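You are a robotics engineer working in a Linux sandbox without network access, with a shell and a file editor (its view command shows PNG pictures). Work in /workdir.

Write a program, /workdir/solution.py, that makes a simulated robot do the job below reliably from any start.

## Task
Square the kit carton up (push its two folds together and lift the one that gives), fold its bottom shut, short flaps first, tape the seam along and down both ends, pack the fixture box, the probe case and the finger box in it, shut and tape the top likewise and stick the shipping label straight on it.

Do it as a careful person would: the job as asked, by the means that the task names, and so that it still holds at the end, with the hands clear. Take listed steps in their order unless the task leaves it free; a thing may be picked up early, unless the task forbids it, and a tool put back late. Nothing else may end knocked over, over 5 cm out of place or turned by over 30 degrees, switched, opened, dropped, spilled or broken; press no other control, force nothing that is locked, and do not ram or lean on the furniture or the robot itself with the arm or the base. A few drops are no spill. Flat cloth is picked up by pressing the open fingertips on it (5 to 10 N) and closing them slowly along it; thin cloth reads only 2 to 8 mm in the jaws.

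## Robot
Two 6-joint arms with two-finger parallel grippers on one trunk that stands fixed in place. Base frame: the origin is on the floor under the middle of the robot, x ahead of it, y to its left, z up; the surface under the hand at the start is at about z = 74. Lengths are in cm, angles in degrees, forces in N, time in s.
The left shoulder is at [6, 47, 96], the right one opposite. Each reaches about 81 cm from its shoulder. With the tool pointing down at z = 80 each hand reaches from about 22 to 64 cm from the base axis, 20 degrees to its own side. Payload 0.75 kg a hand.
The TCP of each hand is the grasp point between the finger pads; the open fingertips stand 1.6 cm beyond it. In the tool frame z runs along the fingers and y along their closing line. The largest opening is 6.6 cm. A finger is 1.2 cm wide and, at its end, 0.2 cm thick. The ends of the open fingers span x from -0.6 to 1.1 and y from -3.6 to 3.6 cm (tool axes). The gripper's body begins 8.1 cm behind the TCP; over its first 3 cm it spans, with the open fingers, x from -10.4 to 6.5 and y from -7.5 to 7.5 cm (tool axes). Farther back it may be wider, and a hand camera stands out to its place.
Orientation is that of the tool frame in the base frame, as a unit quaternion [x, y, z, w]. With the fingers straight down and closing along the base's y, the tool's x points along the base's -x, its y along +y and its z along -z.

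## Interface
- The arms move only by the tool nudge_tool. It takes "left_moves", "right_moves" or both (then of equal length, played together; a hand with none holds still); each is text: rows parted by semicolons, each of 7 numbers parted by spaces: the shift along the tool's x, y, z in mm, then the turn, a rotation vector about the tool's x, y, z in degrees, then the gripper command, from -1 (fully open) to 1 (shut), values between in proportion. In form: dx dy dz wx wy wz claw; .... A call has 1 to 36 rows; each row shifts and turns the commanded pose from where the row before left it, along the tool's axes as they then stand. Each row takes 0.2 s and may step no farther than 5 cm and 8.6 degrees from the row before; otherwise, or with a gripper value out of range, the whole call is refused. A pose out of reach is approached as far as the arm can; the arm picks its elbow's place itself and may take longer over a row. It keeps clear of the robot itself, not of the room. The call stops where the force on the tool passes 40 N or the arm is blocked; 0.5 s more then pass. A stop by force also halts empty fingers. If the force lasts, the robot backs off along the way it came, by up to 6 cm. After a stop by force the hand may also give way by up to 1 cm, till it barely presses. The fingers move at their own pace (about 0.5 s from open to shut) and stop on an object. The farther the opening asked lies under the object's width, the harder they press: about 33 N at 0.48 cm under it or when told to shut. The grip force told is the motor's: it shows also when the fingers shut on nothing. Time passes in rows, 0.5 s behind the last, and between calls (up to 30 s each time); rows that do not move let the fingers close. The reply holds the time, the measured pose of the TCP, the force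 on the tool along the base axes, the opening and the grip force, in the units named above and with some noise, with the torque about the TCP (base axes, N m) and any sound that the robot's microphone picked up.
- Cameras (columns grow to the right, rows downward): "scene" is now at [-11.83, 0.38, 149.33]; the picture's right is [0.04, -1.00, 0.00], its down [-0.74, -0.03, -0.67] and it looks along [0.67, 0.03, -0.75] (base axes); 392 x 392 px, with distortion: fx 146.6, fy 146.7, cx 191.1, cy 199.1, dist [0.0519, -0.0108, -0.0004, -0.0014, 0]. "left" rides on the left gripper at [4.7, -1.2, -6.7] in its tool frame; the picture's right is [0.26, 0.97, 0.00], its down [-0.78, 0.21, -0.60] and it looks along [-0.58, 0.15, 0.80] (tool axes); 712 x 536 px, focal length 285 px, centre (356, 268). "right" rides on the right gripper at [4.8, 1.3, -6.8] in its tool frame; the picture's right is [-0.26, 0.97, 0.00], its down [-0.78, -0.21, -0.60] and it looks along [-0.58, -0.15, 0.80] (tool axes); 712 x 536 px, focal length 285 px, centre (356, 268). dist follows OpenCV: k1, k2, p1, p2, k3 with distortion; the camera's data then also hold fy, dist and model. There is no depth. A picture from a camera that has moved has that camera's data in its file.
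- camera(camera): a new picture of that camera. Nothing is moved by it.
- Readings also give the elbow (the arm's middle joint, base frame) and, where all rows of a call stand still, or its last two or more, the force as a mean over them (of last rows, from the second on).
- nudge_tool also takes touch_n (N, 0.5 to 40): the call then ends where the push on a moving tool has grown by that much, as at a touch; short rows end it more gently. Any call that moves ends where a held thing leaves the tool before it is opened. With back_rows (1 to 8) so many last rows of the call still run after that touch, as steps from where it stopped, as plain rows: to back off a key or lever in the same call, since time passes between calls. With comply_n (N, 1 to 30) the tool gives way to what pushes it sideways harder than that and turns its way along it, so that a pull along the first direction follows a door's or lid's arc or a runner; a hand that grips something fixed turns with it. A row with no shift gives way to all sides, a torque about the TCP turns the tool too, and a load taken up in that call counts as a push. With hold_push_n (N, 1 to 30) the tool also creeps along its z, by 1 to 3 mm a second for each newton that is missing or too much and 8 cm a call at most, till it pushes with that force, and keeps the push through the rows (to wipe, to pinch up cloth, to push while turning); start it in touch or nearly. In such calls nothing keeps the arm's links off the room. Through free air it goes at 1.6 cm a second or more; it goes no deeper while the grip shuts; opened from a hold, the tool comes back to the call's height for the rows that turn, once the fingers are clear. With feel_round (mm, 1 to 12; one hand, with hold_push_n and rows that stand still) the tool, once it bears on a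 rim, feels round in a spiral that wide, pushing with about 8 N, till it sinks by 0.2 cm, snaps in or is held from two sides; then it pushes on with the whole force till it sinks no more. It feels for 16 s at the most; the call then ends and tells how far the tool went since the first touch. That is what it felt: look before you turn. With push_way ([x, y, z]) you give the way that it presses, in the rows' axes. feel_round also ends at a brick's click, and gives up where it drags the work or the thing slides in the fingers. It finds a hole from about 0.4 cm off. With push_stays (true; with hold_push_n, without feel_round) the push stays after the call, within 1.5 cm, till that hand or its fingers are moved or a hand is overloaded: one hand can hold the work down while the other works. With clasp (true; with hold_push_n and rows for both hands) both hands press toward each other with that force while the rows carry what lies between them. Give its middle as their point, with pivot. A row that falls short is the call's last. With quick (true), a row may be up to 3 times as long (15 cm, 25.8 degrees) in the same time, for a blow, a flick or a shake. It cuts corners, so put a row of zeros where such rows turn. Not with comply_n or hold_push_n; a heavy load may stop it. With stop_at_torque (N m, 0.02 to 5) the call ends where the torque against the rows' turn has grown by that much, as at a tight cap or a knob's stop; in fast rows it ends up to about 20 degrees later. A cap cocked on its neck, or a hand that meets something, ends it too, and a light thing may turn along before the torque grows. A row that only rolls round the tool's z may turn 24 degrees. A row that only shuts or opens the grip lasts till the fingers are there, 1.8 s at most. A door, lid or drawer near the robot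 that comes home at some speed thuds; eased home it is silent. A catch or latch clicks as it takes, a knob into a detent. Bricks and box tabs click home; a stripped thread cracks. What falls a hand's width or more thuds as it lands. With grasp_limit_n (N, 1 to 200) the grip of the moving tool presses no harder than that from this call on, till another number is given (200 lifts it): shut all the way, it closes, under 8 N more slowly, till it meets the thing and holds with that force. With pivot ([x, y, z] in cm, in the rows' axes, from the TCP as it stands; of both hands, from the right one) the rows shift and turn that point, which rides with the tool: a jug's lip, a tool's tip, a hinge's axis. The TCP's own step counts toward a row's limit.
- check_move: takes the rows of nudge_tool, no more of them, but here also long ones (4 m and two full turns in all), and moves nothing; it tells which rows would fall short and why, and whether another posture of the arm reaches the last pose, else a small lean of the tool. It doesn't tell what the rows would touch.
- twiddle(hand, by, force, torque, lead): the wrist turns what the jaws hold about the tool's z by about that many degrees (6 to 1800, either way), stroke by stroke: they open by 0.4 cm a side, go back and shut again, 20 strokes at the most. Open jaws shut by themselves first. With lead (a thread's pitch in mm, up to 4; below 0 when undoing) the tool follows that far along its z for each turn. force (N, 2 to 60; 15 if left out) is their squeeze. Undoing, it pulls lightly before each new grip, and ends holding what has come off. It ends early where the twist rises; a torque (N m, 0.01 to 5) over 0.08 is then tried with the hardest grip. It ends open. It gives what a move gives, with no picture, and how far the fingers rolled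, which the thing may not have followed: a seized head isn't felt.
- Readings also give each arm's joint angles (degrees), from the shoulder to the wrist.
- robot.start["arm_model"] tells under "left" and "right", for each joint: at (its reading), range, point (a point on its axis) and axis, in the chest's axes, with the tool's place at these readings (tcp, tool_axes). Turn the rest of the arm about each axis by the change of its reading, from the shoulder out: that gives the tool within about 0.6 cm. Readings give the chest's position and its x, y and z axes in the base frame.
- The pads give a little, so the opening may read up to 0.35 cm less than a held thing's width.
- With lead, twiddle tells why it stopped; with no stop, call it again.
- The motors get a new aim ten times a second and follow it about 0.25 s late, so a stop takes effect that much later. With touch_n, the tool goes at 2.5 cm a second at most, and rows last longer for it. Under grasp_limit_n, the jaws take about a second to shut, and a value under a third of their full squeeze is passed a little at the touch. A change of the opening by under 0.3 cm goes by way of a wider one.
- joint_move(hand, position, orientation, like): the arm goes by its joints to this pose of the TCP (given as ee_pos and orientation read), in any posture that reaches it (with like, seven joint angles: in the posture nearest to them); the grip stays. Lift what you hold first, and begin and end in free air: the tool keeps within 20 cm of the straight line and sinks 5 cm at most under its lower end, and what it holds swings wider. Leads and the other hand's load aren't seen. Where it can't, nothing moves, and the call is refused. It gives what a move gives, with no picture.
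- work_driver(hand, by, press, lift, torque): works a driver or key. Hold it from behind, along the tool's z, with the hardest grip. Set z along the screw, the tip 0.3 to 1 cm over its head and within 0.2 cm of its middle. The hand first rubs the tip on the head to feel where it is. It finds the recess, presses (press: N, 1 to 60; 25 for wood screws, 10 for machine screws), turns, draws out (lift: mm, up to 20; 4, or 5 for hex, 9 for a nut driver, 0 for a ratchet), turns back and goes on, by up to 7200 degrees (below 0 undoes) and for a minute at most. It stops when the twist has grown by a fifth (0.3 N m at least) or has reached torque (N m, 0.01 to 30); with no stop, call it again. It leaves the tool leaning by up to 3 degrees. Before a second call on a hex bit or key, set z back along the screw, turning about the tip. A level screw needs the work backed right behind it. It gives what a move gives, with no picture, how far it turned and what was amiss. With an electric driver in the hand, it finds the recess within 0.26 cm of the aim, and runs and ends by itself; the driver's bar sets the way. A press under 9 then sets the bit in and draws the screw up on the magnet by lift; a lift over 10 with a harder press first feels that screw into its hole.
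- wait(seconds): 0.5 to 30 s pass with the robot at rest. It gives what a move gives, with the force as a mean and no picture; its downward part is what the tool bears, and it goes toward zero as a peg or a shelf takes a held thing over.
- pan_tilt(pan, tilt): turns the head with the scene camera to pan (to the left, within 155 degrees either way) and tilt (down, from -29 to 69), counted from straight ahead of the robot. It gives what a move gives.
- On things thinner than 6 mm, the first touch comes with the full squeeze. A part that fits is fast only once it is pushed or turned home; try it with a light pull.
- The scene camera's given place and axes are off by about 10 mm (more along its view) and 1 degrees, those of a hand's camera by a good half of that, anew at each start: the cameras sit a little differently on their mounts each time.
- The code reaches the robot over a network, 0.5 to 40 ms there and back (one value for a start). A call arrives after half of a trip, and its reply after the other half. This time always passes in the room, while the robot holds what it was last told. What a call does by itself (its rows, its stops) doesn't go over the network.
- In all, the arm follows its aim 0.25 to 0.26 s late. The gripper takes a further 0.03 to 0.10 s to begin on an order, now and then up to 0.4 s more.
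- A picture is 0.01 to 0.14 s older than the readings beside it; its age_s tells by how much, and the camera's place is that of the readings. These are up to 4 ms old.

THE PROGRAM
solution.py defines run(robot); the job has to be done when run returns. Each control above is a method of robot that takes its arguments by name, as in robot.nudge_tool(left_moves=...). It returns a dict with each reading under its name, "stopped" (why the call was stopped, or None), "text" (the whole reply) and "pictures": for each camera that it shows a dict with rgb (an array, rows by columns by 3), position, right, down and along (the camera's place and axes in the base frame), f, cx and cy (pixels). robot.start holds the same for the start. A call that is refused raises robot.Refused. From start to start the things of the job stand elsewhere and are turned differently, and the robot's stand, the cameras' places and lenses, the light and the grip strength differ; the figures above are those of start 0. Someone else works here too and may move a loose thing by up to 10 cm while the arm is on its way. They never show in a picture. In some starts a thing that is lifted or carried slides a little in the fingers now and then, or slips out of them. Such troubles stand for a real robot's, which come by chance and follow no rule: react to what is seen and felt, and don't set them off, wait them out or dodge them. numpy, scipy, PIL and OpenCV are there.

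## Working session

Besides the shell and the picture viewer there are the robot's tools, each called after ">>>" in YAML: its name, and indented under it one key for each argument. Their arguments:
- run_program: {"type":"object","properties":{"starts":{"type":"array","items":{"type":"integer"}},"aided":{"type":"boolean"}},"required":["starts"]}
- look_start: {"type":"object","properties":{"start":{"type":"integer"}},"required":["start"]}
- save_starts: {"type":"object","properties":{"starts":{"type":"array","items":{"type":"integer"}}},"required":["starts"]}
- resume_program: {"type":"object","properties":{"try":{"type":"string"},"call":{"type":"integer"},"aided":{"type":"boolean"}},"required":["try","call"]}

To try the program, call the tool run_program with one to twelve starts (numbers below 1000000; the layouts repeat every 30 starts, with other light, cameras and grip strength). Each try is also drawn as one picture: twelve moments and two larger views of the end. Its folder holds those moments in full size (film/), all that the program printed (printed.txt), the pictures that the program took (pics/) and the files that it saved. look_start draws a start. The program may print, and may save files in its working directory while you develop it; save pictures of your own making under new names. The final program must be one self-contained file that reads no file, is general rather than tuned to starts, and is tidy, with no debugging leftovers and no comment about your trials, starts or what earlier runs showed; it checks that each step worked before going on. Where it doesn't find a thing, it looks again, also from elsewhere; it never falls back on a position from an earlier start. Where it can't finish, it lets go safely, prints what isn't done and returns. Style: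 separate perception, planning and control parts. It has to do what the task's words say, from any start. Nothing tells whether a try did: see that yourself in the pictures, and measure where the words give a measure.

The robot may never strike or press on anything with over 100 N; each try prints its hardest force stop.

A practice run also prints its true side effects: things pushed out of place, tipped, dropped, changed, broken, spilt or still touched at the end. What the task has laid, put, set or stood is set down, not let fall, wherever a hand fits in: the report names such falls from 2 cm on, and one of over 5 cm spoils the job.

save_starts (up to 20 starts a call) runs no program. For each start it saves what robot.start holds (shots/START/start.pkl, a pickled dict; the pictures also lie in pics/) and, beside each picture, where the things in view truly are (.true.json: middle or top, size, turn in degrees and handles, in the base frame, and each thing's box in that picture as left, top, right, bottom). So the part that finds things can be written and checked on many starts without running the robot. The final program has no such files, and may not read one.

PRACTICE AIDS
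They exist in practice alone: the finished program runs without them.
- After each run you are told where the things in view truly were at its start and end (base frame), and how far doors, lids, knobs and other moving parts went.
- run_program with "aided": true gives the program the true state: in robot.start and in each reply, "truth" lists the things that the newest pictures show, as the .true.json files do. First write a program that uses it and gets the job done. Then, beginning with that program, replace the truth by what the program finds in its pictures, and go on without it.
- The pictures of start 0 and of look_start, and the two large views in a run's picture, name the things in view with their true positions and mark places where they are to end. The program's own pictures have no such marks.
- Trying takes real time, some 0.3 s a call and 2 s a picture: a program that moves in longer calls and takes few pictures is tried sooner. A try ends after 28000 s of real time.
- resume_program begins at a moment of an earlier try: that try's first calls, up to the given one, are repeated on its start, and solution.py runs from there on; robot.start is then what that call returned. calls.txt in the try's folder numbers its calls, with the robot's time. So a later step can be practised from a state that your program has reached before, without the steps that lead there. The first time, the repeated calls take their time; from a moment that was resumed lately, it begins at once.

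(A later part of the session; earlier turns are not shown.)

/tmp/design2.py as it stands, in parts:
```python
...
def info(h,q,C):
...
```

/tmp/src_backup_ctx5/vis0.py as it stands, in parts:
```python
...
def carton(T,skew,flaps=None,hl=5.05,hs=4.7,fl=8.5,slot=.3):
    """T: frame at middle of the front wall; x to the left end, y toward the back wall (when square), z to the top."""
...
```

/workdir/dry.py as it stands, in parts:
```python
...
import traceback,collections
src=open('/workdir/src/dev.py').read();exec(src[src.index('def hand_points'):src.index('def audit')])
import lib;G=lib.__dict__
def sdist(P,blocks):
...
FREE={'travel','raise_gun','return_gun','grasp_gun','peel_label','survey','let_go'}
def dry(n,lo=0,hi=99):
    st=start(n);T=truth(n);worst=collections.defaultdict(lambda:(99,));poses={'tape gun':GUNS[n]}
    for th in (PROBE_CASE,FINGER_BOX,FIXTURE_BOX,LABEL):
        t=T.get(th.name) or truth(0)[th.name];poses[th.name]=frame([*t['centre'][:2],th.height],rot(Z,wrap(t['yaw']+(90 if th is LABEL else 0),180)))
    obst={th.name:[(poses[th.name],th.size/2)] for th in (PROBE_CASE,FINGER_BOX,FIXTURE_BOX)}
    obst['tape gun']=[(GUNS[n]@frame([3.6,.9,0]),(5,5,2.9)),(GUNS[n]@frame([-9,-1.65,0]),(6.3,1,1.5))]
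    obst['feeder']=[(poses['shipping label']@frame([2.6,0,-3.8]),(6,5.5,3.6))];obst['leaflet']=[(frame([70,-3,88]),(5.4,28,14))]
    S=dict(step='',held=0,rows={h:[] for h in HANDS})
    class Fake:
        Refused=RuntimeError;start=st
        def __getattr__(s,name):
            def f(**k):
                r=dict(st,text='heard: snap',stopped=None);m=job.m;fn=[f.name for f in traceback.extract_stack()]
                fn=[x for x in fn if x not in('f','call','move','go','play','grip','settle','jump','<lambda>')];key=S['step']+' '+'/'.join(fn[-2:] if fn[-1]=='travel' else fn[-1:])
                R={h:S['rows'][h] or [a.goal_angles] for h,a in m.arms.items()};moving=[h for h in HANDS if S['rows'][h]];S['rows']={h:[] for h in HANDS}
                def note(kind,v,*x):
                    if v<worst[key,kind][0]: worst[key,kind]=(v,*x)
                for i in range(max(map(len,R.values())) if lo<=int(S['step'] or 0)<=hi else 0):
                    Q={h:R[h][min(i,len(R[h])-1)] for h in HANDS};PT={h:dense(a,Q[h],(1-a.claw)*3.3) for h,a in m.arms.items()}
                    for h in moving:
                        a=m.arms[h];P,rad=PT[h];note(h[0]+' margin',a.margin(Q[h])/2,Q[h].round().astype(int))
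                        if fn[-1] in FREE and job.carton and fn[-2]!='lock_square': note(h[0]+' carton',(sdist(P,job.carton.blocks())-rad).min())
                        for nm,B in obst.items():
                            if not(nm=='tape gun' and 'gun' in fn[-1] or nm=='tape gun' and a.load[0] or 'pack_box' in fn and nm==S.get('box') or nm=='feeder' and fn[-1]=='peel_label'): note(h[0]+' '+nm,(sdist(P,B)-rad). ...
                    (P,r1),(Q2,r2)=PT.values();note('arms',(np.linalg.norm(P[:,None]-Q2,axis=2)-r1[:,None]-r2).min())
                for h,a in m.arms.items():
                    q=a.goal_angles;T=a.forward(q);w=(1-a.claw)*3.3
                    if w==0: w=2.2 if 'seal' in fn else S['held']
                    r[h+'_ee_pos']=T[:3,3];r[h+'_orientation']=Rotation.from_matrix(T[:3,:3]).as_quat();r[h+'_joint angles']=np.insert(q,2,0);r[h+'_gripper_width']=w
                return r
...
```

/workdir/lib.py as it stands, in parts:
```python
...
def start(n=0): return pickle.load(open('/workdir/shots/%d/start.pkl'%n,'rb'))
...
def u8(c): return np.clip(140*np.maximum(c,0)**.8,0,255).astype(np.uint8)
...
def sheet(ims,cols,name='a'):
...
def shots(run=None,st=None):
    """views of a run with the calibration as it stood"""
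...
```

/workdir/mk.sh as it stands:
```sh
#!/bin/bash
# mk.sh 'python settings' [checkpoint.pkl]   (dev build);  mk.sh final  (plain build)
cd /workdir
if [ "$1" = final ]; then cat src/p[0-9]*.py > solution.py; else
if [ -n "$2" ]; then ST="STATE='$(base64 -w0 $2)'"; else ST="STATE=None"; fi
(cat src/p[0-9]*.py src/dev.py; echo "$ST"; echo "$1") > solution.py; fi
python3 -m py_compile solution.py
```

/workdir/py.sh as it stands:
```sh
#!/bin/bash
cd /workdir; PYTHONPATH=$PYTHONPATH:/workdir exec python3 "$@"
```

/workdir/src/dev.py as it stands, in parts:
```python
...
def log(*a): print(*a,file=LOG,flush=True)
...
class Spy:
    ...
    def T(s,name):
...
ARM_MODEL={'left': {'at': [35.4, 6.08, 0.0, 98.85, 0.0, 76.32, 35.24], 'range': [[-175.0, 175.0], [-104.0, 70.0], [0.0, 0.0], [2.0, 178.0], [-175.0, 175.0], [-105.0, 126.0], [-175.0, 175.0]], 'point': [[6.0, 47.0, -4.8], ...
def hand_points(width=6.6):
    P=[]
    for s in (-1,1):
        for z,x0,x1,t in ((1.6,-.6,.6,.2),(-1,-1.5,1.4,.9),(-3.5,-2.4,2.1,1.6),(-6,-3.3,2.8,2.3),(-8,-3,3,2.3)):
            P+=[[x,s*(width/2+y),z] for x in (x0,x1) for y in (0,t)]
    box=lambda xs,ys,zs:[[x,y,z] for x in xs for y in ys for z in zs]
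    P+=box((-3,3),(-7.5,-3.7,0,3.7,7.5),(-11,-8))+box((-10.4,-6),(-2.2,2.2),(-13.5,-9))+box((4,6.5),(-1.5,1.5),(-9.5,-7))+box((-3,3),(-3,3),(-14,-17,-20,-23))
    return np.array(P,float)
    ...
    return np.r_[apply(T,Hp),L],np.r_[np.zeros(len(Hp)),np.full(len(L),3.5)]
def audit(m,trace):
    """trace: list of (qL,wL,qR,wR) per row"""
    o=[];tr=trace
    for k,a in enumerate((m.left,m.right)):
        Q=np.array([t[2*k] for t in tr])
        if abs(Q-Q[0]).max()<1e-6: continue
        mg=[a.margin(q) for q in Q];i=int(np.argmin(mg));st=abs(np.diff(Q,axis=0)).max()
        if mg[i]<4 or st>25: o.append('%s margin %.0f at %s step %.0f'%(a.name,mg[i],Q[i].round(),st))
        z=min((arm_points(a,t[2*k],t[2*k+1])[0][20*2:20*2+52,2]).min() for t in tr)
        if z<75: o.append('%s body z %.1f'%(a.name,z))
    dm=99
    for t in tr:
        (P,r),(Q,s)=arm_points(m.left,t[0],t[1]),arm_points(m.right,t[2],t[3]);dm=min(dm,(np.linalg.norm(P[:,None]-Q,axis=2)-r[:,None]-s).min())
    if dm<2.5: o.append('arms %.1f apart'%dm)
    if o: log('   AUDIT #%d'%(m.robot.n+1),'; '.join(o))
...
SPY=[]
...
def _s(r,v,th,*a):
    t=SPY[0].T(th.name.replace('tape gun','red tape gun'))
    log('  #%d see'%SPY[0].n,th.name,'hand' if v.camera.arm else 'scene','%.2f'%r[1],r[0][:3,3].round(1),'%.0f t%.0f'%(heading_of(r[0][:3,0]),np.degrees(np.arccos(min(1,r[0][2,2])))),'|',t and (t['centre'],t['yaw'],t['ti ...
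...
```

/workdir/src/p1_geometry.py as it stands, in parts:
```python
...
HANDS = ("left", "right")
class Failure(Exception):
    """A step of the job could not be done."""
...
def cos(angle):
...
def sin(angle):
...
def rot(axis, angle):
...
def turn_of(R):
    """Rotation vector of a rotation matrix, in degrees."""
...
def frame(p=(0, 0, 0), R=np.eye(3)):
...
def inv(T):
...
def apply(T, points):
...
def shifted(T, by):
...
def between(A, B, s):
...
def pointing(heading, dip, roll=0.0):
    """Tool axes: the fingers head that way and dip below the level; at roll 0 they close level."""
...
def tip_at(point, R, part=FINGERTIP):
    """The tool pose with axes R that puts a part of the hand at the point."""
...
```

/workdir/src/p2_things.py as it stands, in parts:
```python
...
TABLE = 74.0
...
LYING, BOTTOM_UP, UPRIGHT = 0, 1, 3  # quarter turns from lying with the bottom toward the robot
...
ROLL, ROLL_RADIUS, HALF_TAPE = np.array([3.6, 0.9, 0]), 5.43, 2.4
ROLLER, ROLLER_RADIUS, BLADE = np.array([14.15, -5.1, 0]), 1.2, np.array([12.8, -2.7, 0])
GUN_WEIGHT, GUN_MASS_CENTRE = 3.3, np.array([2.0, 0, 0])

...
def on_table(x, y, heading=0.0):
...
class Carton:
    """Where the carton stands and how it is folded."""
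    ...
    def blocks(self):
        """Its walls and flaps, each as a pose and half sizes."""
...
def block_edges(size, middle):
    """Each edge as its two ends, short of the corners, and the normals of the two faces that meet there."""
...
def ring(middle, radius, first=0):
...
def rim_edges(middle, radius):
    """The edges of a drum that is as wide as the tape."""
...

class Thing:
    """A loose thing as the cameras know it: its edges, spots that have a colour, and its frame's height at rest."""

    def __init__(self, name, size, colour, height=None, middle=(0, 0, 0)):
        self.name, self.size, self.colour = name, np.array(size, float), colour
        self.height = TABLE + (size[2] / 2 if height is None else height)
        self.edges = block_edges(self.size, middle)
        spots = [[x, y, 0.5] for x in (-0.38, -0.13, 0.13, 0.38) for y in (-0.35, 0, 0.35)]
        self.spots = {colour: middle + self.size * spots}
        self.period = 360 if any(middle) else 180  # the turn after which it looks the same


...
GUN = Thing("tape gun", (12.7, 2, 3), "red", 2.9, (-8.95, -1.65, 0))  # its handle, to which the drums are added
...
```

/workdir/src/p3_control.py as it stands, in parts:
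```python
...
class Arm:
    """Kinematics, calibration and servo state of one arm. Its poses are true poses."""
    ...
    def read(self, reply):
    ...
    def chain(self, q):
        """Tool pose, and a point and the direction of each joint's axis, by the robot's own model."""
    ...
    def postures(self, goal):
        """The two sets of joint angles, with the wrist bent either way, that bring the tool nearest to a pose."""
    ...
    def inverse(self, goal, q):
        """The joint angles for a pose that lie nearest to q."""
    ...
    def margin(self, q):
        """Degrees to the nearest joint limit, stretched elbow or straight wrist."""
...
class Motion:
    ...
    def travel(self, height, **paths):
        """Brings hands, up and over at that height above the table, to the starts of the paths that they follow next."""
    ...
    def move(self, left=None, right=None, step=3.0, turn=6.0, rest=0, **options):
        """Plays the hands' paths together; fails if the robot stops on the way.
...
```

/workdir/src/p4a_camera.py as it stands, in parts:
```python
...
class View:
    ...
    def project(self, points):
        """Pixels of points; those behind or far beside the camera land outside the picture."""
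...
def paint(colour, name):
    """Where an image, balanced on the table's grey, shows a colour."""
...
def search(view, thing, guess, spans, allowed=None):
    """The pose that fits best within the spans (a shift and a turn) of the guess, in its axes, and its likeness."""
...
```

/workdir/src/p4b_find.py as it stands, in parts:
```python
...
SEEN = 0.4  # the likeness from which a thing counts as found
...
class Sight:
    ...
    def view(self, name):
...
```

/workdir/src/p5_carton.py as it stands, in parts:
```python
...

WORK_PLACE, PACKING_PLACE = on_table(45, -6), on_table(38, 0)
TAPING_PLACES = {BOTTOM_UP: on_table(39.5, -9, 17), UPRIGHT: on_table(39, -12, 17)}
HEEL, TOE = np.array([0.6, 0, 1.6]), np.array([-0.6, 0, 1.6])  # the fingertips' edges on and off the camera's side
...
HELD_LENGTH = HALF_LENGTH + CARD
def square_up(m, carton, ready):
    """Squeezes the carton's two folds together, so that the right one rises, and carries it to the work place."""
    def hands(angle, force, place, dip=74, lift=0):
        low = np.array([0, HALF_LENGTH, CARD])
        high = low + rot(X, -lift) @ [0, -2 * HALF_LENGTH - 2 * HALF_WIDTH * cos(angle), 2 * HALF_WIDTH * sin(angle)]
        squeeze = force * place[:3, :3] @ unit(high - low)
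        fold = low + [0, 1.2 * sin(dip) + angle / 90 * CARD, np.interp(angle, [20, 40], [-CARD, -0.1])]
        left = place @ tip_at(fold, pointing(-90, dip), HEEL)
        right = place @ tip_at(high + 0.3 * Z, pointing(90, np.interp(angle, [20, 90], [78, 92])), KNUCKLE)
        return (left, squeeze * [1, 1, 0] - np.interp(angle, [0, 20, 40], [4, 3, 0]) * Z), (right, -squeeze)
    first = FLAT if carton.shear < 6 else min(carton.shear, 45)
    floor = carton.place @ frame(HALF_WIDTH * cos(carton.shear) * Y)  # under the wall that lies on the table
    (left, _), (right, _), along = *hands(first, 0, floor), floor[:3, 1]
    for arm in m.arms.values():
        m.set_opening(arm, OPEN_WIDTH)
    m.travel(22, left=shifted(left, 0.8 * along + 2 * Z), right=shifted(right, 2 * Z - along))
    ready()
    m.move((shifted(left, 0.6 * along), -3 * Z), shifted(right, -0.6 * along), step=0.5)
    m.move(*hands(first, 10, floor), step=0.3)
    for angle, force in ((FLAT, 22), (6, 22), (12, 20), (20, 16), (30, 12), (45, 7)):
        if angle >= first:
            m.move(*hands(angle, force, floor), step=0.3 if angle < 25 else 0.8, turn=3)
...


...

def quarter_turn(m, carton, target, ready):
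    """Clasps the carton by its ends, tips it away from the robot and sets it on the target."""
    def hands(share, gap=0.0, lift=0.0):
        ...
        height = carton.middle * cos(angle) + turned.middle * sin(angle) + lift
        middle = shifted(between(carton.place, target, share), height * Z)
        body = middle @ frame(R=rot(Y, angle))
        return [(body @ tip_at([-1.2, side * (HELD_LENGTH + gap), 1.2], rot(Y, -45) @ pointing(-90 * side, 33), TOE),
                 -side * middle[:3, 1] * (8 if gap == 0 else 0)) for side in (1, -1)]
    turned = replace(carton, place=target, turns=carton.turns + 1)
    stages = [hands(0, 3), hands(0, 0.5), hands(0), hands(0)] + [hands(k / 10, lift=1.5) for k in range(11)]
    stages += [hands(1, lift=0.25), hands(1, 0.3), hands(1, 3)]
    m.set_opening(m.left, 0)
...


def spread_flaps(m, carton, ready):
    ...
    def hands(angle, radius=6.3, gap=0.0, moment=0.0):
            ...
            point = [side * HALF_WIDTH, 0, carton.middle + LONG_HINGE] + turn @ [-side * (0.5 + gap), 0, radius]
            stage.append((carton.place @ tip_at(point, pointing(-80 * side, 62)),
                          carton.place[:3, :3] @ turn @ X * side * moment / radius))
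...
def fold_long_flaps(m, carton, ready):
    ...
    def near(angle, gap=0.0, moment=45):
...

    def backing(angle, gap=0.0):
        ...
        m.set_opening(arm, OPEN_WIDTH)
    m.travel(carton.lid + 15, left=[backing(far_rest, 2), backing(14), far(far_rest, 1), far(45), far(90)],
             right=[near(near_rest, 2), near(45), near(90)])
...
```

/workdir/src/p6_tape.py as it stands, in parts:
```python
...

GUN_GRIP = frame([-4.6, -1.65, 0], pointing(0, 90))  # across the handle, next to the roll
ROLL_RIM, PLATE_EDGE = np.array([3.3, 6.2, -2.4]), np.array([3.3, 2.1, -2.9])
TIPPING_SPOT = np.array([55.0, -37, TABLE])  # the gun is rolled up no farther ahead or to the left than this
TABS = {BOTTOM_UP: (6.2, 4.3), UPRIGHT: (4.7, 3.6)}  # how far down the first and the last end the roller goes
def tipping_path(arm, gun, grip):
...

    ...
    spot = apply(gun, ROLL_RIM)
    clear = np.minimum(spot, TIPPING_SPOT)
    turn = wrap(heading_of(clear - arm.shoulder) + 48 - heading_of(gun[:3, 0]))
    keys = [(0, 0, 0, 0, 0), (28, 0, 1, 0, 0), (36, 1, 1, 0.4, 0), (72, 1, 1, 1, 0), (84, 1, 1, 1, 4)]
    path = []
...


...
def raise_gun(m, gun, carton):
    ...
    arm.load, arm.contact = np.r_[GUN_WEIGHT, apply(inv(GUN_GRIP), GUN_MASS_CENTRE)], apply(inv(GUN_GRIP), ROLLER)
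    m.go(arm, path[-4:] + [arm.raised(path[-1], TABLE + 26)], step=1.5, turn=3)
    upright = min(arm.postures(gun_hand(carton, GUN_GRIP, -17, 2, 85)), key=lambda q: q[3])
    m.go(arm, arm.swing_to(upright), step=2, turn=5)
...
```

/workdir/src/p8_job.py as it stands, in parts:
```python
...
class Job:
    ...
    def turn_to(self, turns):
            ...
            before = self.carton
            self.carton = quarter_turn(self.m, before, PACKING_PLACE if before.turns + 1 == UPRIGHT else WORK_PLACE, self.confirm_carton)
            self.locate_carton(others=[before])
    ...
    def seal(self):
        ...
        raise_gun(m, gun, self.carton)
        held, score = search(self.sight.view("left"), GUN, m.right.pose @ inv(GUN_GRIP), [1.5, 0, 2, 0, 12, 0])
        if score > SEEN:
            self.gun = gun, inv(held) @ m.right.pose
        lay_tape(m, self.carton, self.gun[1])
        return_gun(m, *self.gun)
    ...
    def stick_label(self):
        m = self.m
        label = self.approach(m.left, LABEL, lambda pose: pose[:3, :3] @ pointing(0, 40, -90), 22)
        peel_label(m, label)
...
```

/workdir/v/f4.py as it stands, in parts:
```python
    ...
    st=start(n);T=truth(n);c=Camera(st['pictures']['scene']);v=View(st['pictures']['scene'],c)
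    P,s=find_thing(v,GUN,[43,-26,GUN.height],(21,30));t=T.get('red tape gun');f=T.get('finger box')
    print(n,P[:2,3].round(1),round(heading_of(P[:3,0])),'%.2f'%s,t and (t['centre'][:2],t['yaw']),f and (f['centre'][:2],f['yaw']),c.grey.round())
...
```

```bash
cd /workdir; python3 - <<'E'
s=open('dry.py').read()
s=s.replace("note(h[0]+' carton',(sdist(P,job.carton.blocks())-rad).min())","near(' carton',job.carton.blocks())")
s=s.replace("note(h[0]+' '+nm,(sdist(P,B)-rad).min())","near(' '+nm,B)")
s=s.replace("                        if fn[-1] in FREE","""                        def near(nm,B): d=sdist(P,B)-rad;j=d.argmin();note(h[0]+nm,d[j],'part',apply(inv(a.chain(Q[h])[0]),P[j]).round(),'at',P[j].round())
                        if fn[-1] in FREE""")
s=s.replace("note('arms',(np.linalg.norm(P[:,None]-Q2,axis=2)-r1[:,None]-r2).min())","D=np.linalg.norm(P[:,None]-Q2,axis=2)-r1[:,None]-r2;j=np.unravel_index(D.argmin(),D.shape);note('arms',D[j],apply(inv(m.left.chain(Q['left'])[0]),P[j[0]]).round(),apply(inv(m.right.chain(Q['right'])[0]),Q2[j[1]]).round(),P[j[0]].round())")
s=s.replace("obst['leaflet']=[(frame([70,-3,88]),(5.4,28,14))]","obst['leaflet']=[(frame([max(64.6,T['kit carton']['centre'][0]+20,(71 if n==1 else 0)),-3,74],rot(Y,12))@frame([3,0,14]),(3,28,14))]")
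open('dry.py','w').write(s)
s=open('src/p6_tape.py').read()
s=s.replace("(72, 1, 1, 1, 0), (84, 1, 1, 1, 4)","(64, 1, 1, 1, 0), (84, 1, 1, 1, 3)")
open('src/p6_tape.py','w').write(s)
s=open('src/p5_carton.py').read()
s=s.replace("pointing(-90 * side, 33), TOE","pointing(-90 * side, 42), TOE").replace("body @ tip_at([-1.2, side * (HELD_LENGTH + gap), 1.2]","body @ tip_at([-1.7, side * (HELD_LENGTH + gap), 1.7]")
s=s.replace("left=[backing(far_rest, 2),","left=[backing(far_rest, 3.5),").replace("pointing(-80 * side, 62)","pointing(-80 * side, 56)")
s=s.replace("on_table(38, 0)","on_table(38, -3)")
open('src/p5_carton.py','w').write(s)
E
export OMP_NUM_THREADS=1 OPENBLAS_NUM_THREADS=1; time ./py.sh dry.py '[0,1,5,7,9,11,12,13,14,17,18,23,25,28]'
```

```text
1 lock_square l probe case | 12:0.9 17:1.4 (2) part [ 7.  2. -7.] at [46. 19. 76.]
1 square_up l feeder | 17:1.4 (1) part [ 3.  8. -8.] at [59. 21. 83.]
1 square_up l fixture box | 14:-0.0 (1) part [ 2. -3. -4.] at [35. 20. 78.]
1 square_up l probe case | 9:-0.5 12:-0.0 11:0.4 17:1.0 (4) part [ 1.  3. -1.] at [46. 24. 76.]
1 square_up r finger box | 7:-0.7 18:-0.5 1:0.6 5:1.1 (4) part [1. 4. 2.] at [ 38. -28.  76.]
1 square_up r tape gun | 25:-1.0 17:0.3 5:0.8 (3) part [ 1. -4. -1.] at [ 42. -29.  78.]
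1 square_up/travel l fixture box | 14:1.0 (1) part [ 1. -3. -1.] at [35. 19. 78.]
1 square_up/travel l probe case | 9:0.6 (1) part [1. 3. 2.] at [46. 22. 76.]
1 square_up/travel r finger box | 7:-0.8 18:-0.3 1:1.5 (3) part [1. 4. 2.] at [ 38. -28.  76.]
1 square_up/travel r tape gun | 25:-0.9 17:1.4 5:1.5 (3) part [ 1. -4. -1.] at [ 42. -29.  79.]
2 locate_carton/travel r margin | 0:-0.2 1:-0.2 5:-0.2 7:-0.2 9:-0.2 11:-0.2 (14) [  10   34   64 -122 -105  125]
4 fold_long_flaps/travel l carton | 0:1.3 1:1.3 5:1.3 7:1.3 9:1.3 11:1.3 (14) part [ 6. -2. -7.] at [ 44.   5. 101.]
4 grasp_gun r finger box | 12:0.4 (1) part [1. 2. 2.] at [ 43. -46.  75.]
4 lay_tape arms | 0:1.4 1:1.4 5:1.4 7:1.4 9:1.4 11:1.4 (14) [ -5. -23. -24.] [11. -1.  2.] [ 33.  31. 111.]
4 raise_gun r carton | 25:-0.1 17:0.3 18:0.4 0:0.5 5:0.5 1:0.6 (14) part [-20.  -1.   3.] at [ 47. -19.  93.]
4 raise_gun r finger box | 13:-0.3 17:0.1 28:1.0 12:1.1 5:1.4 7:1.4 (7) part [-8.  8. -3.] at [ 46. -35.  76.]
4 raise_gun r leaflet | 9:1.5 11:1.5 (2) part [-20.  -4.   3.] at [ 66. -30.  85.]
4 return_gun r carton | 25:-0.0 17:0.1 12:0.2 13:0.2 14:0.3 0:0.4 (14) part [-20.  -1.   3.] at [ 46. -17.  93.]
4 return_gun r finger box | 13:-0.3 17:0.1 12:0.4 28:1.0 5:1.4 7:1.4 (7) part [-8.  8. -3.] at [ 46. -35.  76.]
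4 return_gun r leaflet | 9:0.9 11:1.0 (2) part [-20.  -4.   3.] at [ 66. -30.  85.]
5 locate_carton/travel l feeder | 1:1.3 14:1.3 (2) part [  3.   8. -11.] at [49. 24. 83.]
5 locate_carton/travel r margin | 0:-0.2 1:-0.2 5:-0.2 7:-0.2 9:-0.2 11:-0.2 (14) [  10   34   64 -122 -105  125]
5 locate_carton/travel r tape gun | 25:1.3 (1) part [ 3. -7. -8.] at [ 48. -28.  81.]
5 quarter_turn l feeder | 1:0.3 14:0.3 (2) part [  3.   6. -11.] at [48. 24. 81.]
5 quarter_turn l margin | 0:0.6 1:0.6 5:0.6 7:0.6 9:0.6 11:0.6 (14) [  54   12  116 -173    1  139]
5 quarter_turn l probe case | 12:1.5 17:1.5 (2) part [ 3.  7. -8.] at [48. 20. 78.]
5 quarter_turn r finger box | 13:0.9 (1) part [ 3. -8. -8.] at [ 48. -27.  78.]
5 quarter_turn r tape gun | 25:-1.5 14:0.6 5:0.8 11:1.2 (4) part [ 3. -7. -8.] at [ 48. -28.  78.]
7 locate_carton/travel l margin | 0:0.6 1:0.6 12:0.6 25:0.7 7:0.8 11:0.8 (14) [ 53  54  16  19 110 -29]
7 pack_box l feeder | 1:0.4 (1) part [ 3. -8. -8.] at [54. 24. 80.]
7 pack_box l margin | 0:-1.9 1:-1.9 5:-1.9 7:-1.9 9:-1.9 11:-1.9 (14) [ 53  60  11  19 109 -29]
7 pack_box/travel l margin | 0:-1.9 1:-1.9 5:-1.9 7:-1.9 9:-1.9 11:-1.9 (14) [ 53  59  11  19 110 -29]
8 pack_box r tape gun | 11:-0.5 12:0.7 (2) part [1. 3. 2.] at [ 37. -32.  76.]
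9 pack_box l margin | 0:-1.9 1:-1.9 5:-1.9 7:-1.9 9:-1.9 11:-1.9 (14) [ 61  58  11 -16 101  57]
9 pack_box/travel l margin | 0:-1.9 1:-1.9 5:-1.9 7:-1.9 9:-1.9 11:-1.9 (14) [ 61  58  11 -16 101  57]
11 fold_long_flaps/travel l carton | 0:1.3 1:1.3 5:1.3 7:1.3 9:1.3 11:1.3 (14) part [ 6. -2. -7.] at [45.  3. 92.]
11 raise_gun r carton | 17:1.2 (1) part [-10.   2. -14.] at [ 36. -27.  84.]
11 raise_gun r leaflet | 9:1.5 11:1.5 (2) part [-20.  -4.   3.] at [ 66. -30.  85.]
11 return_gun r carton | 17:1.2 (1) part [-10.   2. -14.] at [ 36. -27.  84.]
11 return_gun r leaflet | 9:0.9 11:1.0 (2) part [-20.  -4.   3.] at [ 66. -30.  85.]
12 approach/travel l margin | 0:-37.2 11:0.7 17:0.7 13:1.1 (4) [  19    7  127 -158    5  249]
12 peel_label/travel l margin | 0:-37.2 17:0.7 (2) [  19    7  127 -158    5  249]
real	1m17.468s
user	2m11.614s
sys	0m0.379s
```

```bash
cd /workdir; cat > v/f5.py <<'E'
from lib import *
src=open('/workdir/src/dev.py').read();exec(src[src.index('def hand_points'):src.index('def audit')])
st=start(0);A=[Arm(h,st) for h in HANDS];HP=hand_points()
def path(side,c,target,dip,r0,off):
    t=replace(c,place=target,turns=c.turns+1);o=[]
    for share,gap in [(0,3),(0,0)]+[(k/6,0) for k in range(7)]+[(1,3)]:
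        an=90*share;h=c.middle*cos(an)+t.middle*sin(an)+(1.5 if 0<share<1 else 0)
        body=shifted(between(c.place,target,share),h*Z)@frame(R=rot(Y,an))
        o.append(body@tip_at([-off[0],side*(HELD_LENGTH+gap),off[1]],rot(Y,r0)@pointing(-90*side,dip),TOE))
    return o
def marg(a,P):
    best=-99,0
    for q in a.postures(P[0]):
        m=[]
        for p in P: q=a.inverse(p,q);m.append((a.margin(q),q))
        m=min(m,key=lambda x:x[0])
        if m[0]>best[0]: best=(round(m[0]),int(np.sign(m[1][4])))
    return best
W=on_table(45,-6)
for name,c,tg in (('first',Carton(W,0,88),W),('second',Carton(W,1,88),W),('last',Carton(W,2,88),on_table(38,0)),('last',Carton(W,2,88),on_table(41,-4))):
  for r0,off in ((-45,(1.7,1.7)),(-55,(2.2,3)),(-65,(2.8,3.5)),(-25,(3.5,2.8)),(-35,(3,2.2))):
    if (r0>-45)!=(name=='second') and r0!=-45: continue
    o=[]
    for dip in (28,33,38,42):
        P=[path(s,c,tg,dip,r0,off) for s in (1,-1)]
        o.append('%d: L%s R%s z%.1f'%(dip,marg(A[0],P[0]),marg(A[1],P[1]),min(apply(p,HP)[:,2].min() for p in P[0])-74))
    print(name,tg[:2,3],r0,' | '.join(o))
E
./py.sh v/f5.py
```

```text
first [45. -6.] -45 28: L(22, -1) R(17, -1) z6.2 | 33: L(20, -1) R(15, -1) z6.8 | 38: L(18, -1) R(13, -1) z7.4 | 42: L(16, -1) R(11, -1) z7.4
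first [45. -6.] -55 28: L(23, -1) R(21, -1) z6.5 | 33: L(22, -1) R(20, -1) z7.0 | 38: L(21, -1) R(18, -1) z7.5 | 42: L(19, -1) R(17, -1) z7.9
first [45. -6.] -65 28: L(26, -1) R(26, -1) z6.1 | 33: L(26, -1) R(25, -1) z6.5 | 38: L(25, -1) R(25, -1) z6.8 | 42: L(20, -1) R(24, -1) z7.1
second [45. -6.] -45 28: L(16, -1) R(19, -1) z6.2 | 33: L(15, -1) R(18, -1) z6.8 | 38: L(13, -1) R(16, -1) z7.4 | 42: L(12, -1) R(14, -1) z7.4
second [45. -6.] -25 28: L(10, 1) R(8, -1) z6.1 | 33: L(6, -1) R(12, 1) z6.5 | 38: L(2, -1) R(12, 1) z6.8 | 42: L(-3, -1) R(10, 1) z7.1
second [45. -6.] -35 28: L(14, -1) R(13, -1) z6.5 | 33: L(11, -1) R(11, -1) z7.0 | 38: L(9, -1) R(8, -1) z7.5 | 42: L(6, -1) R(6, -1) z7.9
last [38.  0.] -45 28: L(23, -1) R(23, -1) z2.6 | 33: L(23, -1) R(23, -1) z3.2 | 38: L(23, -1) R(23, -1) z3.8 | 42: L(23, -1) R(23, -1) z3.8
last [38.  0.] -55 28: L(26, -1) R(26, -1) z4.2 | 33: L(26, -1) R(26, -1) z4.6 | 38: L(26, -1) R(26, -1) z4.7 | 42: L(23, -1) R(26, -1) z4.7
last [38.  0.] -65 28: L(29, -1) R(29, -1) z5.4 | 33: L(30, -1) R(30, -1) z5.7 | 38: L(28, -1) R(30, -1) z5.7 | 42: L(22, -1) R(31, -1) z5.8
last [41. -4.] -45 28: L(18, -1) R(21, -1) z2.6 | 33: L(18, -1) R(21, -1) z3.2 | 38: L(17, -1) R(21, -1) z3.8 | 42: L(16, -1) R(21, -1) z3.8
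last [41. -4.] -55 28: L(20, -1) R(24, -1) z4.2 | 33: L(20, -1) R(24, -1) z4.6 | 38: L(20, -1) R(24, -1) z4.7 | 42: L(20, -1) R(24, -1) z4.7
last [41. -4.] -65 28: L(23, -1) R(27, -1) z5.4 | 33: L(24, -1) R(28, -1) z5.7 | 38: L(24, -1) R(28, -1) z5.7 | 42: L(21, -1) R(29, -1) z5.8
```

```bash
cd /workdir; python3 - <<'E'
s=open('src/p6_tape.py').read()
s=s.replace("clear = np.minimum(spot, TIPPING_SPOT)","clear = np.minimum(spot - 4 * Y, TIPPING_SPOT)").replace("np.array([55.0, -37, TABLE])","np.array([54.0, -38, TABLE])")
s=s.replace("GUN_GRIP, -17, 2, 85)","GUN_GRIP, -18, 3, 85)").replace("TABLE + 26","TABLE + 29")
open('src/p6_tape.py','w').write(s)
s=open('src/p5_carton.py').read()
s=s.replace("body @ tip_at([-1.7, side * (HELD_LENGTH + gap), 1.7], rot(Y, -45) @ pointing(-90 * side, 42), TOE)","body @ tip_at([x, side * (HELD_LENGTH + gap), z], rot(Y, roll) @ pointing(-90 * side, 33), TOE)")
s=s.replace("""    turned = replace(carton, place=target, turns=carton.turns + 1)
""","""    turned = replace(carton, place=target, turns=carton.turns + 1)
    x, z, roll = (-2.7, 3.5, -65) if turned.turns == UPRIGHT else (-1.2, 1.2, -45)  # the hands keep above the loose things
""")
s=s.replace("on_table(38, -3)","on_table(38, 0)")
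s=s.replace("""    m.travel(22, left=shifted(left, 0.8 * along + 2 * Z), right=shifted(right, 2 * Z - along))
    ready()
""","""    m.travel(22, left=shifted(left, 2 * (Z - along)), right=shifted(right, 2 * (Z + along)))  # clear of things beside it
    ready()
    m.move(shifted(left, 2 * Z + 0.8 * along), shifted(right, 2 * Z - along), step=0.8)
""")
open('src/p5_carton.py','w').write(s)
s=open('src/p8_job.py').read()
s=s.replace("pointing(0, 40, -90), 22","pointing(0, 60, -90), 22")
open('src/p8_job.py','w').write(s)
E
export OMP_NUM_THREADS=1 OPENBLAS_NUM_THREADS=1; time ./py.sh dry.py 'range(30)'
```

```text
1 lock_square l probe case | 12:0.9 19:1.3 6:1.4 17:1.4 22:1.4 (5) part [ 7.  2. -7.] at [46. 19. 76.]
1 square_up l feeder | 8:1.1 17:1.4 (2) part [ 3.  6. -6.] at [54. 22. 81.]
1 square_up l fixture box | 14:-0.0 10:0.3 (2) part [ 2. -3. -4.] at [35. 20. 78.]
1 square_up l probe case | 9:-0.5 12:-0.0 15:0.3 11:0.4 19:0.9 22:0.9 (9) part [ 1.  3. -1.] at [46. 24. 76.]
1 square_up r finger box | 7:-0.8 18:-0.5 19:-0.5 1:0.6 5:1.1 10:1.4 (6) part [1. 3. 2.] at [ 38. -28.  76.]
1 square_up r tape gun | 25:-1.0 21:-0.2 17:0.3 5:0.8 (4) part [ 1. -4. -1.] at [ 42. -29.  78.]
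1 square_up/travel l carton | 0:1.3 1:1.3 2:1.3 3:1.3 4:1.3 5:1.3 (30) part [1. 4. 2.] at [51. 15. 76.]
1 square_up/travel r carton | 0:1.2 1:1.2 2:1.2 3:1.2 4:1.2 5:1.2 (30) part [ 1. -4.  2.] at [ 51. -25.  76.]
1 square_up/travel r tape gun | 25:1.4 (1) part [ 2. -5. -4.] at [ 43. -27.  81.]
2 quarter_turn r tape gun | 25:1.4 (1) part [ 3.  6. -6.] at [ 39. -29.  81.]
2 quarter_turn/travel r tape gun | 25:1.5 (1) part [ 3.  6. -6.] at [ 39. -30.  81.]
4 fold_long_flaps/travel l carton | 0:1.3 1:1.3 2:1.3 3:1.3 4:1.3 5:1.3 (30) part [ 6. -2. -7.] at [ 44.   5. 101.]
4 grasp_gun r finger box | 12:0.4 (1) part [1. 2. 2.] at [ 43. -46.  75.]
4 lay_tape arms | 0:1.4 1:1.4 2:1.4 3:1.4 4:1.4 5:1.4 (30) [ -5. -23. -24.] [11. -1.  2.] [ 33.  31. 111.]
4 raise_gun r finger box | 17:-0.4 12:1.0 22:1.0 28:1.0 6:1.1 13:1.2 (10) part [-8.  8. -3.] at [ 44. -35.  77.]
4 return_gun r carton | 12:1.4 13:1.4 17:1.4 2:1.5 14:1.5 20:1.5 (8) part [-20.  -1.   3.] at [ 48. -19.  94.]
4 return_gun r finger box | 17:-0.4 12:0.4 22:1.0 28:1.0 6:1.1 13:1.2 (10) part [-8.  8. -3.] at [ 44. -35.  77.]
5 quarter_turn l feeder | 1:-0.5 14:-0.5 8:0.5 25:0.8 2:1.2 11:1.4 (6) part [ 3.  8. -8.] at [49. 25. 81.]
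5 quarter_turn r tape gun | 2:0.5 5:0.5 9:0.5 11:0.5 14:0.5 17:0.5 (14) part [ 3. -8. -8.] at [ 53. -31.  80.]
7 pack_box l feeder | 1:0.4 27:1.1 3:1.4 (3) part [ 3. -8. -8.] at [54. 24. 80.]
7 pack_box l fixture box | 15:0.9 (1) part [ 1. -4. -1.] at [45. 31. 77.]
8 pack_box r tape gun | 11:-0.5 12:0.7 (2) part [1. 3. 2.] at [ 37. -32.  76.]
9 approach/travel l carton | 14:0.7 7:1.4 2:1.5 (3) part [ 2. -5. -4.] at [37. 13. 93.]
11 fold_long_flaps/travel l carton | 0:1.3 1:1.3 2:1.3 3:1.3 4:1.3 5:1.3 (30) part [ 6. -2. -7.] at [45.  3. 92.]
real	2m30.271s
user	4m39.468s
sys	0m0.639s
```

```bash
cd /workdir; python3 - <<'E'
s=open('src/p5_carton.py').read()
s=s.replace("WORK_PLACE, PACKING_PLACE = on_table(45, -6), on_table(38, 0)","WORK_PLACE = on_table(45, -6)\nTURNING_PLACES = {1: WORK_PLACE, 2: on_table(40, -4), 3: on_table(37, -1)}  # where each quarter turn ends")
s=s.replace("def quarter_turn(m, carton, target, ready):","def quarter_turn(m, carton, ready):").replace("tips it away from the robot and sets it on the target.","tips it away from the robot and sets it down.")
s=s.replace("    turned = replace(carton, place=target, turns=carton.turns + 1)\n","    turned = replace(carton, place=TURNING_PLACES[carton.turns + 1], turns=carton.turns + 1)\n").replace("between(carton.place, target, share)","between(carton.place, turned.place, share)").replace("(-2.7, 3.5, -65)","(-2.7, 3.8, -65)")
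open('src/p5_carton.py','w').write(s)
s=open('src/p8_job.py').read()
s=s.replace("before, PACKING_PLACE if before.turns + 1 == UPRIGHT else WORK_PLACE, self","before, self")
open('src/p8_job.py','w').write(s)
E
cat > v/f2.py <<'E'
from lib import *
import copy
V={v.n:v for v in shots('runs/060_start1')}
v=V[165];t=v.T['red tape gun'];print(t)
G=v.info['pose']['right']@inv(GUN_GRIP)
def edges(v,th,P,im,col):
    for e in th.edges:
        a,b=v.project(apply(P,e[:2]));cv2.line(im,tuple((a*16).astype(int)),tuple((b*16).astype(int)),col,1,cv2.LINE_AA,4)
    for S in th.spots.values():
        for p in v.project(apply(P,S)): cv2.circle(im,tuple(p.round().astype(int)),1,(255,0,255),-1)
N=copy.copy(GUN);O=GUN_GRIP[:3,3]
N.edges=GUN.edges[12:].copy();N.edges[:,:2]-=O
N.spots={'amber':np.array([[x,y,z] for x,y in ((1,-3.9),(3.6,-4.5),(6.2,-3.9),(13.3,-6),(14.15,-6.3)) for z in (-1.8,0,1.8)])-O}
P,s=search(v,N,G@frame(O),[1,0,1,0,30,2]);print(s,(inv(G@frame(O))@P)[:3,3],turn_of((inv(G)@P)[:3,:3]),apply(P,-O),np.degrees(np.arccos(P[2,2])))
im=u8(v.colour);edges(v,N,P,im,(0,255,255))
m=u8(v.colour);m[paint(v.colour,'amber')]=(0,255,0)
c=v.project(apply(P,ROLL-O+[2,0,0])).astype(int)
f=lambda i:cv2.resize(i[c[1]-110:c[1]+110,c[0]-90:c[0]+90][::-1,::-1],None,fx=3,fy=3)
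sheet([f(im),f(m)],2)
E
./py.sh v/f2.py
```

```text
{'name': 'red tape gun', 'centre': [49.5, -27.1, 109.6], 'size': [30.7, 12.5, 5.8], 'yaw': 4.0, 'tilt': 110, 'foot_top_z': [93.7, 125.6], 'handles': [[45.6, -25.8, 118.2]]}
0.7170864225909492 [ 0.3  -0.   -0.54] [-0.48 20.11 -1.76] [ 50.02 -27.1  109.18] 109.70848022028136
```

View /workdir/v/a.png

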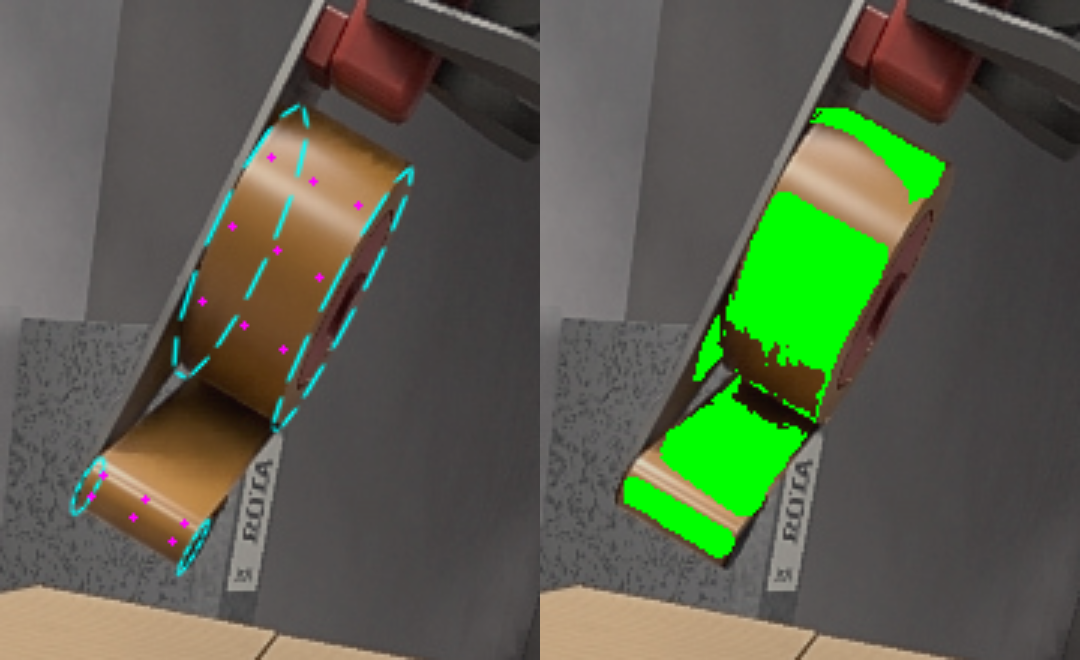

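```bash
cd /workdir; python3 - <<'E'
s=open('src/p2_things.py').read()
a=s.index('class Thing:')
s=s[:a]+'''@dataclass(frozen=True, eq=False)
class Thing:
    """A loose thing as the cameras know it."""

    name: str
    size: np.ndarray
    height: float  # of its frame, when it is at rest
    edges: np.ndarray
    spots: dict  # for each of its colours, points that have it
    period: float = 180.0  # the turn after which it looks the same


def plain_box(name, size, colour, above=0.0):
    size = np.array(size, float)
    spots = size * [[x, y, 0.5] for x in (-0.38, -0.13, 0.13, 0.38) for y in (-0.35, 0, 0.35)]
    return Thing(name, size, TABLE + above + size[2] / 2, block_edges(size, 0), {colour: spots})


def drum_edges(origin=0):
    return np.concatenate([rim_edges(ROLL - origin, ROLL_RADIUS), rim_edges(ROLLER - origin, ROLLER_RADIUS)])


PROBE_CASE = plain_box("probe case", (10.5, 4.2, 2.8), "orange")
FINGER_BOX = plain_box("finger box", (8, 5, 3.4), "white")
FIXTURE_BOX = plain_box("fixture box", (9.5, 5.5, 4.5), "blue")
LABEL = plain_box("shipping label", (11.4, 7.6, 0), "white", 7.5)
GUN = Thing("tape gun", HANDLE_SIZE, TABLE + 2.9, np.concatenate([block_edges(HANDLE_SIZE, HANDLE), drum_edges()]),
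            {"red": np.linspace(HANDLE - 4 * X, HANDLE + 6 * X, 11), "amber": ring(ROLL + 1.7 * Z, 4.7)}, 360)
HELD_GUN = replace(GUN, edges=drum_edges(GUN_HOLD), spots={  # its drums from the tape's side; its frame lies in the jaws
    "amber": [[x, y, z] for x, y in ((1, -3.9), (3.6, -4.5), (6.2, -3.9), (13.3, -6), (14.1, -6.3))
              for z in (-1.8, 0, 1.8)] - GUN_HOLD})


'''
s=s.replace('''GUN_WEIGHT, GUN''','''HANDLE, HANDLE_SIZE = np.array([-8.95, -1.65, 0]), np.array([12.7, 2, 3])
GUN_HOLD = np.array([-4.6, -1.65, 0])  # on the handle, next to the roll
GUN_WEIGHT, GUN''')
open('src/p2_things.py','w').write(s)
s=open('src/p6_tape.py').read()
s=s.replace("GUN_GRIP = frame([-4.6, -1.65, 0], pointing(0, 90))  # across the handle, next to the roll","GUN_GRIP = frame(GUN_HOLD, pointing(0, 90))")
open('src/p6_tape.py','w').write(s)
s=open('src/p8_job.py').read()
s=s.replace('''        held, score = search(self.sight.view("left"), GUN, m.right.pose @ inv(GUN_GRIP), [1.5, 0, 2, 0, 12, 0])
        if score > SEEN:
            self.gun = gun, inv(held) @ m.right.pose
''','''        held, score = search(self.sight.view("left"), HELD_GUN, m.right.pose @ inv(GUN_GRIP) @ frame(GUN_HOLD), [1.2, 0, 1, 0, 30, 0])
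        if score < SEEN:
            raise Failure("the tape gun isn't seen in the hand")
        self.gun = gun, frame(GUN_HOLD) @ inv(held) @ m.right.pose
''')
open('src/p8_job.py','w').write(s)
s=open('src/dev.py').read()
s=s.replace("""    t=SPY[0].T(th.name.replace""","""    if th is HELD_GUN: log('  held',(inv(a[0])@r[0])[:3,3],turn_of((inv(a[0])@r[0])[:3,:3]))
    t=SPY[0].T(th.name.replace""")
open('src/dev.py','w').write(s)
E
./mk.sh 'VERBOSE={"lay_tape","raise_gun","return_gun"};STOP=7;TRIES=1' runs/060_start1/ck_4.pkl
```

```text
(no output)
```

>>> resume_program:
  try: "060_start1"
  call: 125
  aided: true

```text
start 1: the program ran to its end; ended at 375 s after 65 calls; force stops 0; side effects: none; picture: runs/062_start1/film.png
truly, at the start (base frame, cm): kit carton middle [43.0, 3.5, 74.2], turned -90.0 degrees; fixture box middle [30.1, 26.3, 76.2], turned 98.0 degrees; kit carton inside top [38.5, 3.5, 82.8], turned -90.0 degrees; probe case middle [63.9, 19.1, 75.4], turned -93.0 degrees; finger box middle [35.7, -32.4, 75.7], turned -115.0 degrees; shipping label middle [50.7, 30.0, 81.5], turned -88.0 degrees; kit carton back bottom flap middle [33.6, -13.5, 75.2], turned to 0.0 degrees (shut 90.0, open 0.0); kit carton back wall middle [43.0, -13.5, 75.2], turned to 178.0 degrees (shut 90.0, open 0.0); label feeder middle [53.3, 30.1, 77.7], turned -88.0 degrees; kit carton left wall middle [43.0, 7.0, 74.9], turned to 2.0 degrees (shut 90.0, open 0.0); kit carton left bottom flap middle [34.0, 7.0, 74.9], turned to 0.0 degrees (shut 90.0, open 0.0); kit carton front bottom flap middle [33.6, 3.5, 74.2], turned to 0.0 degrees (shut 90.0, open 0.0); kit carton left top flap middle [52.0, 7.0, 74.9], turned to 0.0 degrees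 (shut 90.0, open 0.0); kit carton back top flap middle [52.4, -13.5, 75.2], turned to 0.0 degrees (shut 90.0, open 0.0); kit carton front top flap middle [52.4, 3.5, 74.2], turned to 0.0 degrees (shut 90.0, open 0.0)
truly, at the end (base frame, cm): kit carton middle [32.3, -10.9, 87.6], turned -69.0 degrees; fixture box middle [30.1, 26.3, 76.2], turned 98.0 degrees; kit carton inside top [40.4, -7.8, 92.1], turned -69.0 degrees; probe case middle [63.9, 19.1, 75.4], turned -93.0 degrees; finger box middle [35.7, -32.4, 75.7], turned -115.0 degrees; shipping label middle [50.7, 30.0, 81.5], turned -88.0 degrees; kit carton left bottom flap middle [37.5, -0.8, 92.2], turned to 92.0 degrees (shut 90.0, open 0.0); kit carton front bottom flap middle [36.3, -9.3, 92.7], turned to 90.0 degrees (shut 90.0, open 0.0); kit carton right bottom flap middle [43.5, -15.3, 92.2], turned to 91.8 degrees (shut 90.0, open 0.0); kit carton left wall middle [36.1, 3.3, 87.6], turned to 87.7 degrees (shut 90.0, open 0.0); kit carton back bottom flap middle [44.7, -6.8, 92.7], turned to 90.3 degrees (shut 90.0, open 0.0); kit carton right wall middle [44.9, -19.4, 87.6], turned to 87.7 degrees (shut 90.0, open 0.0); kit carton back wall middle [48.7, -5.2, 87.6], turned to 92.3 degrees (shut 90.0, open 0.0); kit carton left top flap middle [36.1, 3.3, 78.7], turned to 0.0 degrees (shut 90.0, open 0.0); kit carton front top flap middle [32.3, -10.9, 78.3], turned to -0.3 degrees (shut 90.0, open 0.0); kit carton right top flap middle [44.9, -19.4, 78.7], turned to -0.0 degrees (shut 90.0, open 0.0)
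truly, parts that move: kit carton back bottom flap turns from 90 (shut) to 0 (open) degrees: 0 at the start, -1.4 to 90.3 on the way, 90.3 at the end; kit carton back wall turns from 90 (shut) to 0 (open) degrees: 178 at the start, 92.2 to 178 on the way, 92.3 at the end; kit carton left wall turns from 90 (shut) to 0 (open) degrees: 2 at the start, 2 to 87.8 on the way, 87.7 at the end; kit carton left bottom flap turns from 90 (shut) to 0 (open) degrees: 0 at the start, 0 to 92 on the way, 92 at the end; kit carton front bottom flap turns from 90 (shut) to 0 (open) degrees: 0 at the start, -1.4 to 90.3 on the way, 90 at the end; kit carton left top flap turns from 90 (shut) to 0 (open) degrees: 0 at the start, 0 to 0 on the way, 0 at the end; kit carton back top flap turns from 90 (shut) to 0 (open) degrees: 0 at the start, -0.5 to 1.8 on the way, -0.5 at the end; kit carton front top flap turns from 90 (shut) to 0 (open) degrees: 0 at the start, -3 to 1.4 on the way, -0.3 at the end
```

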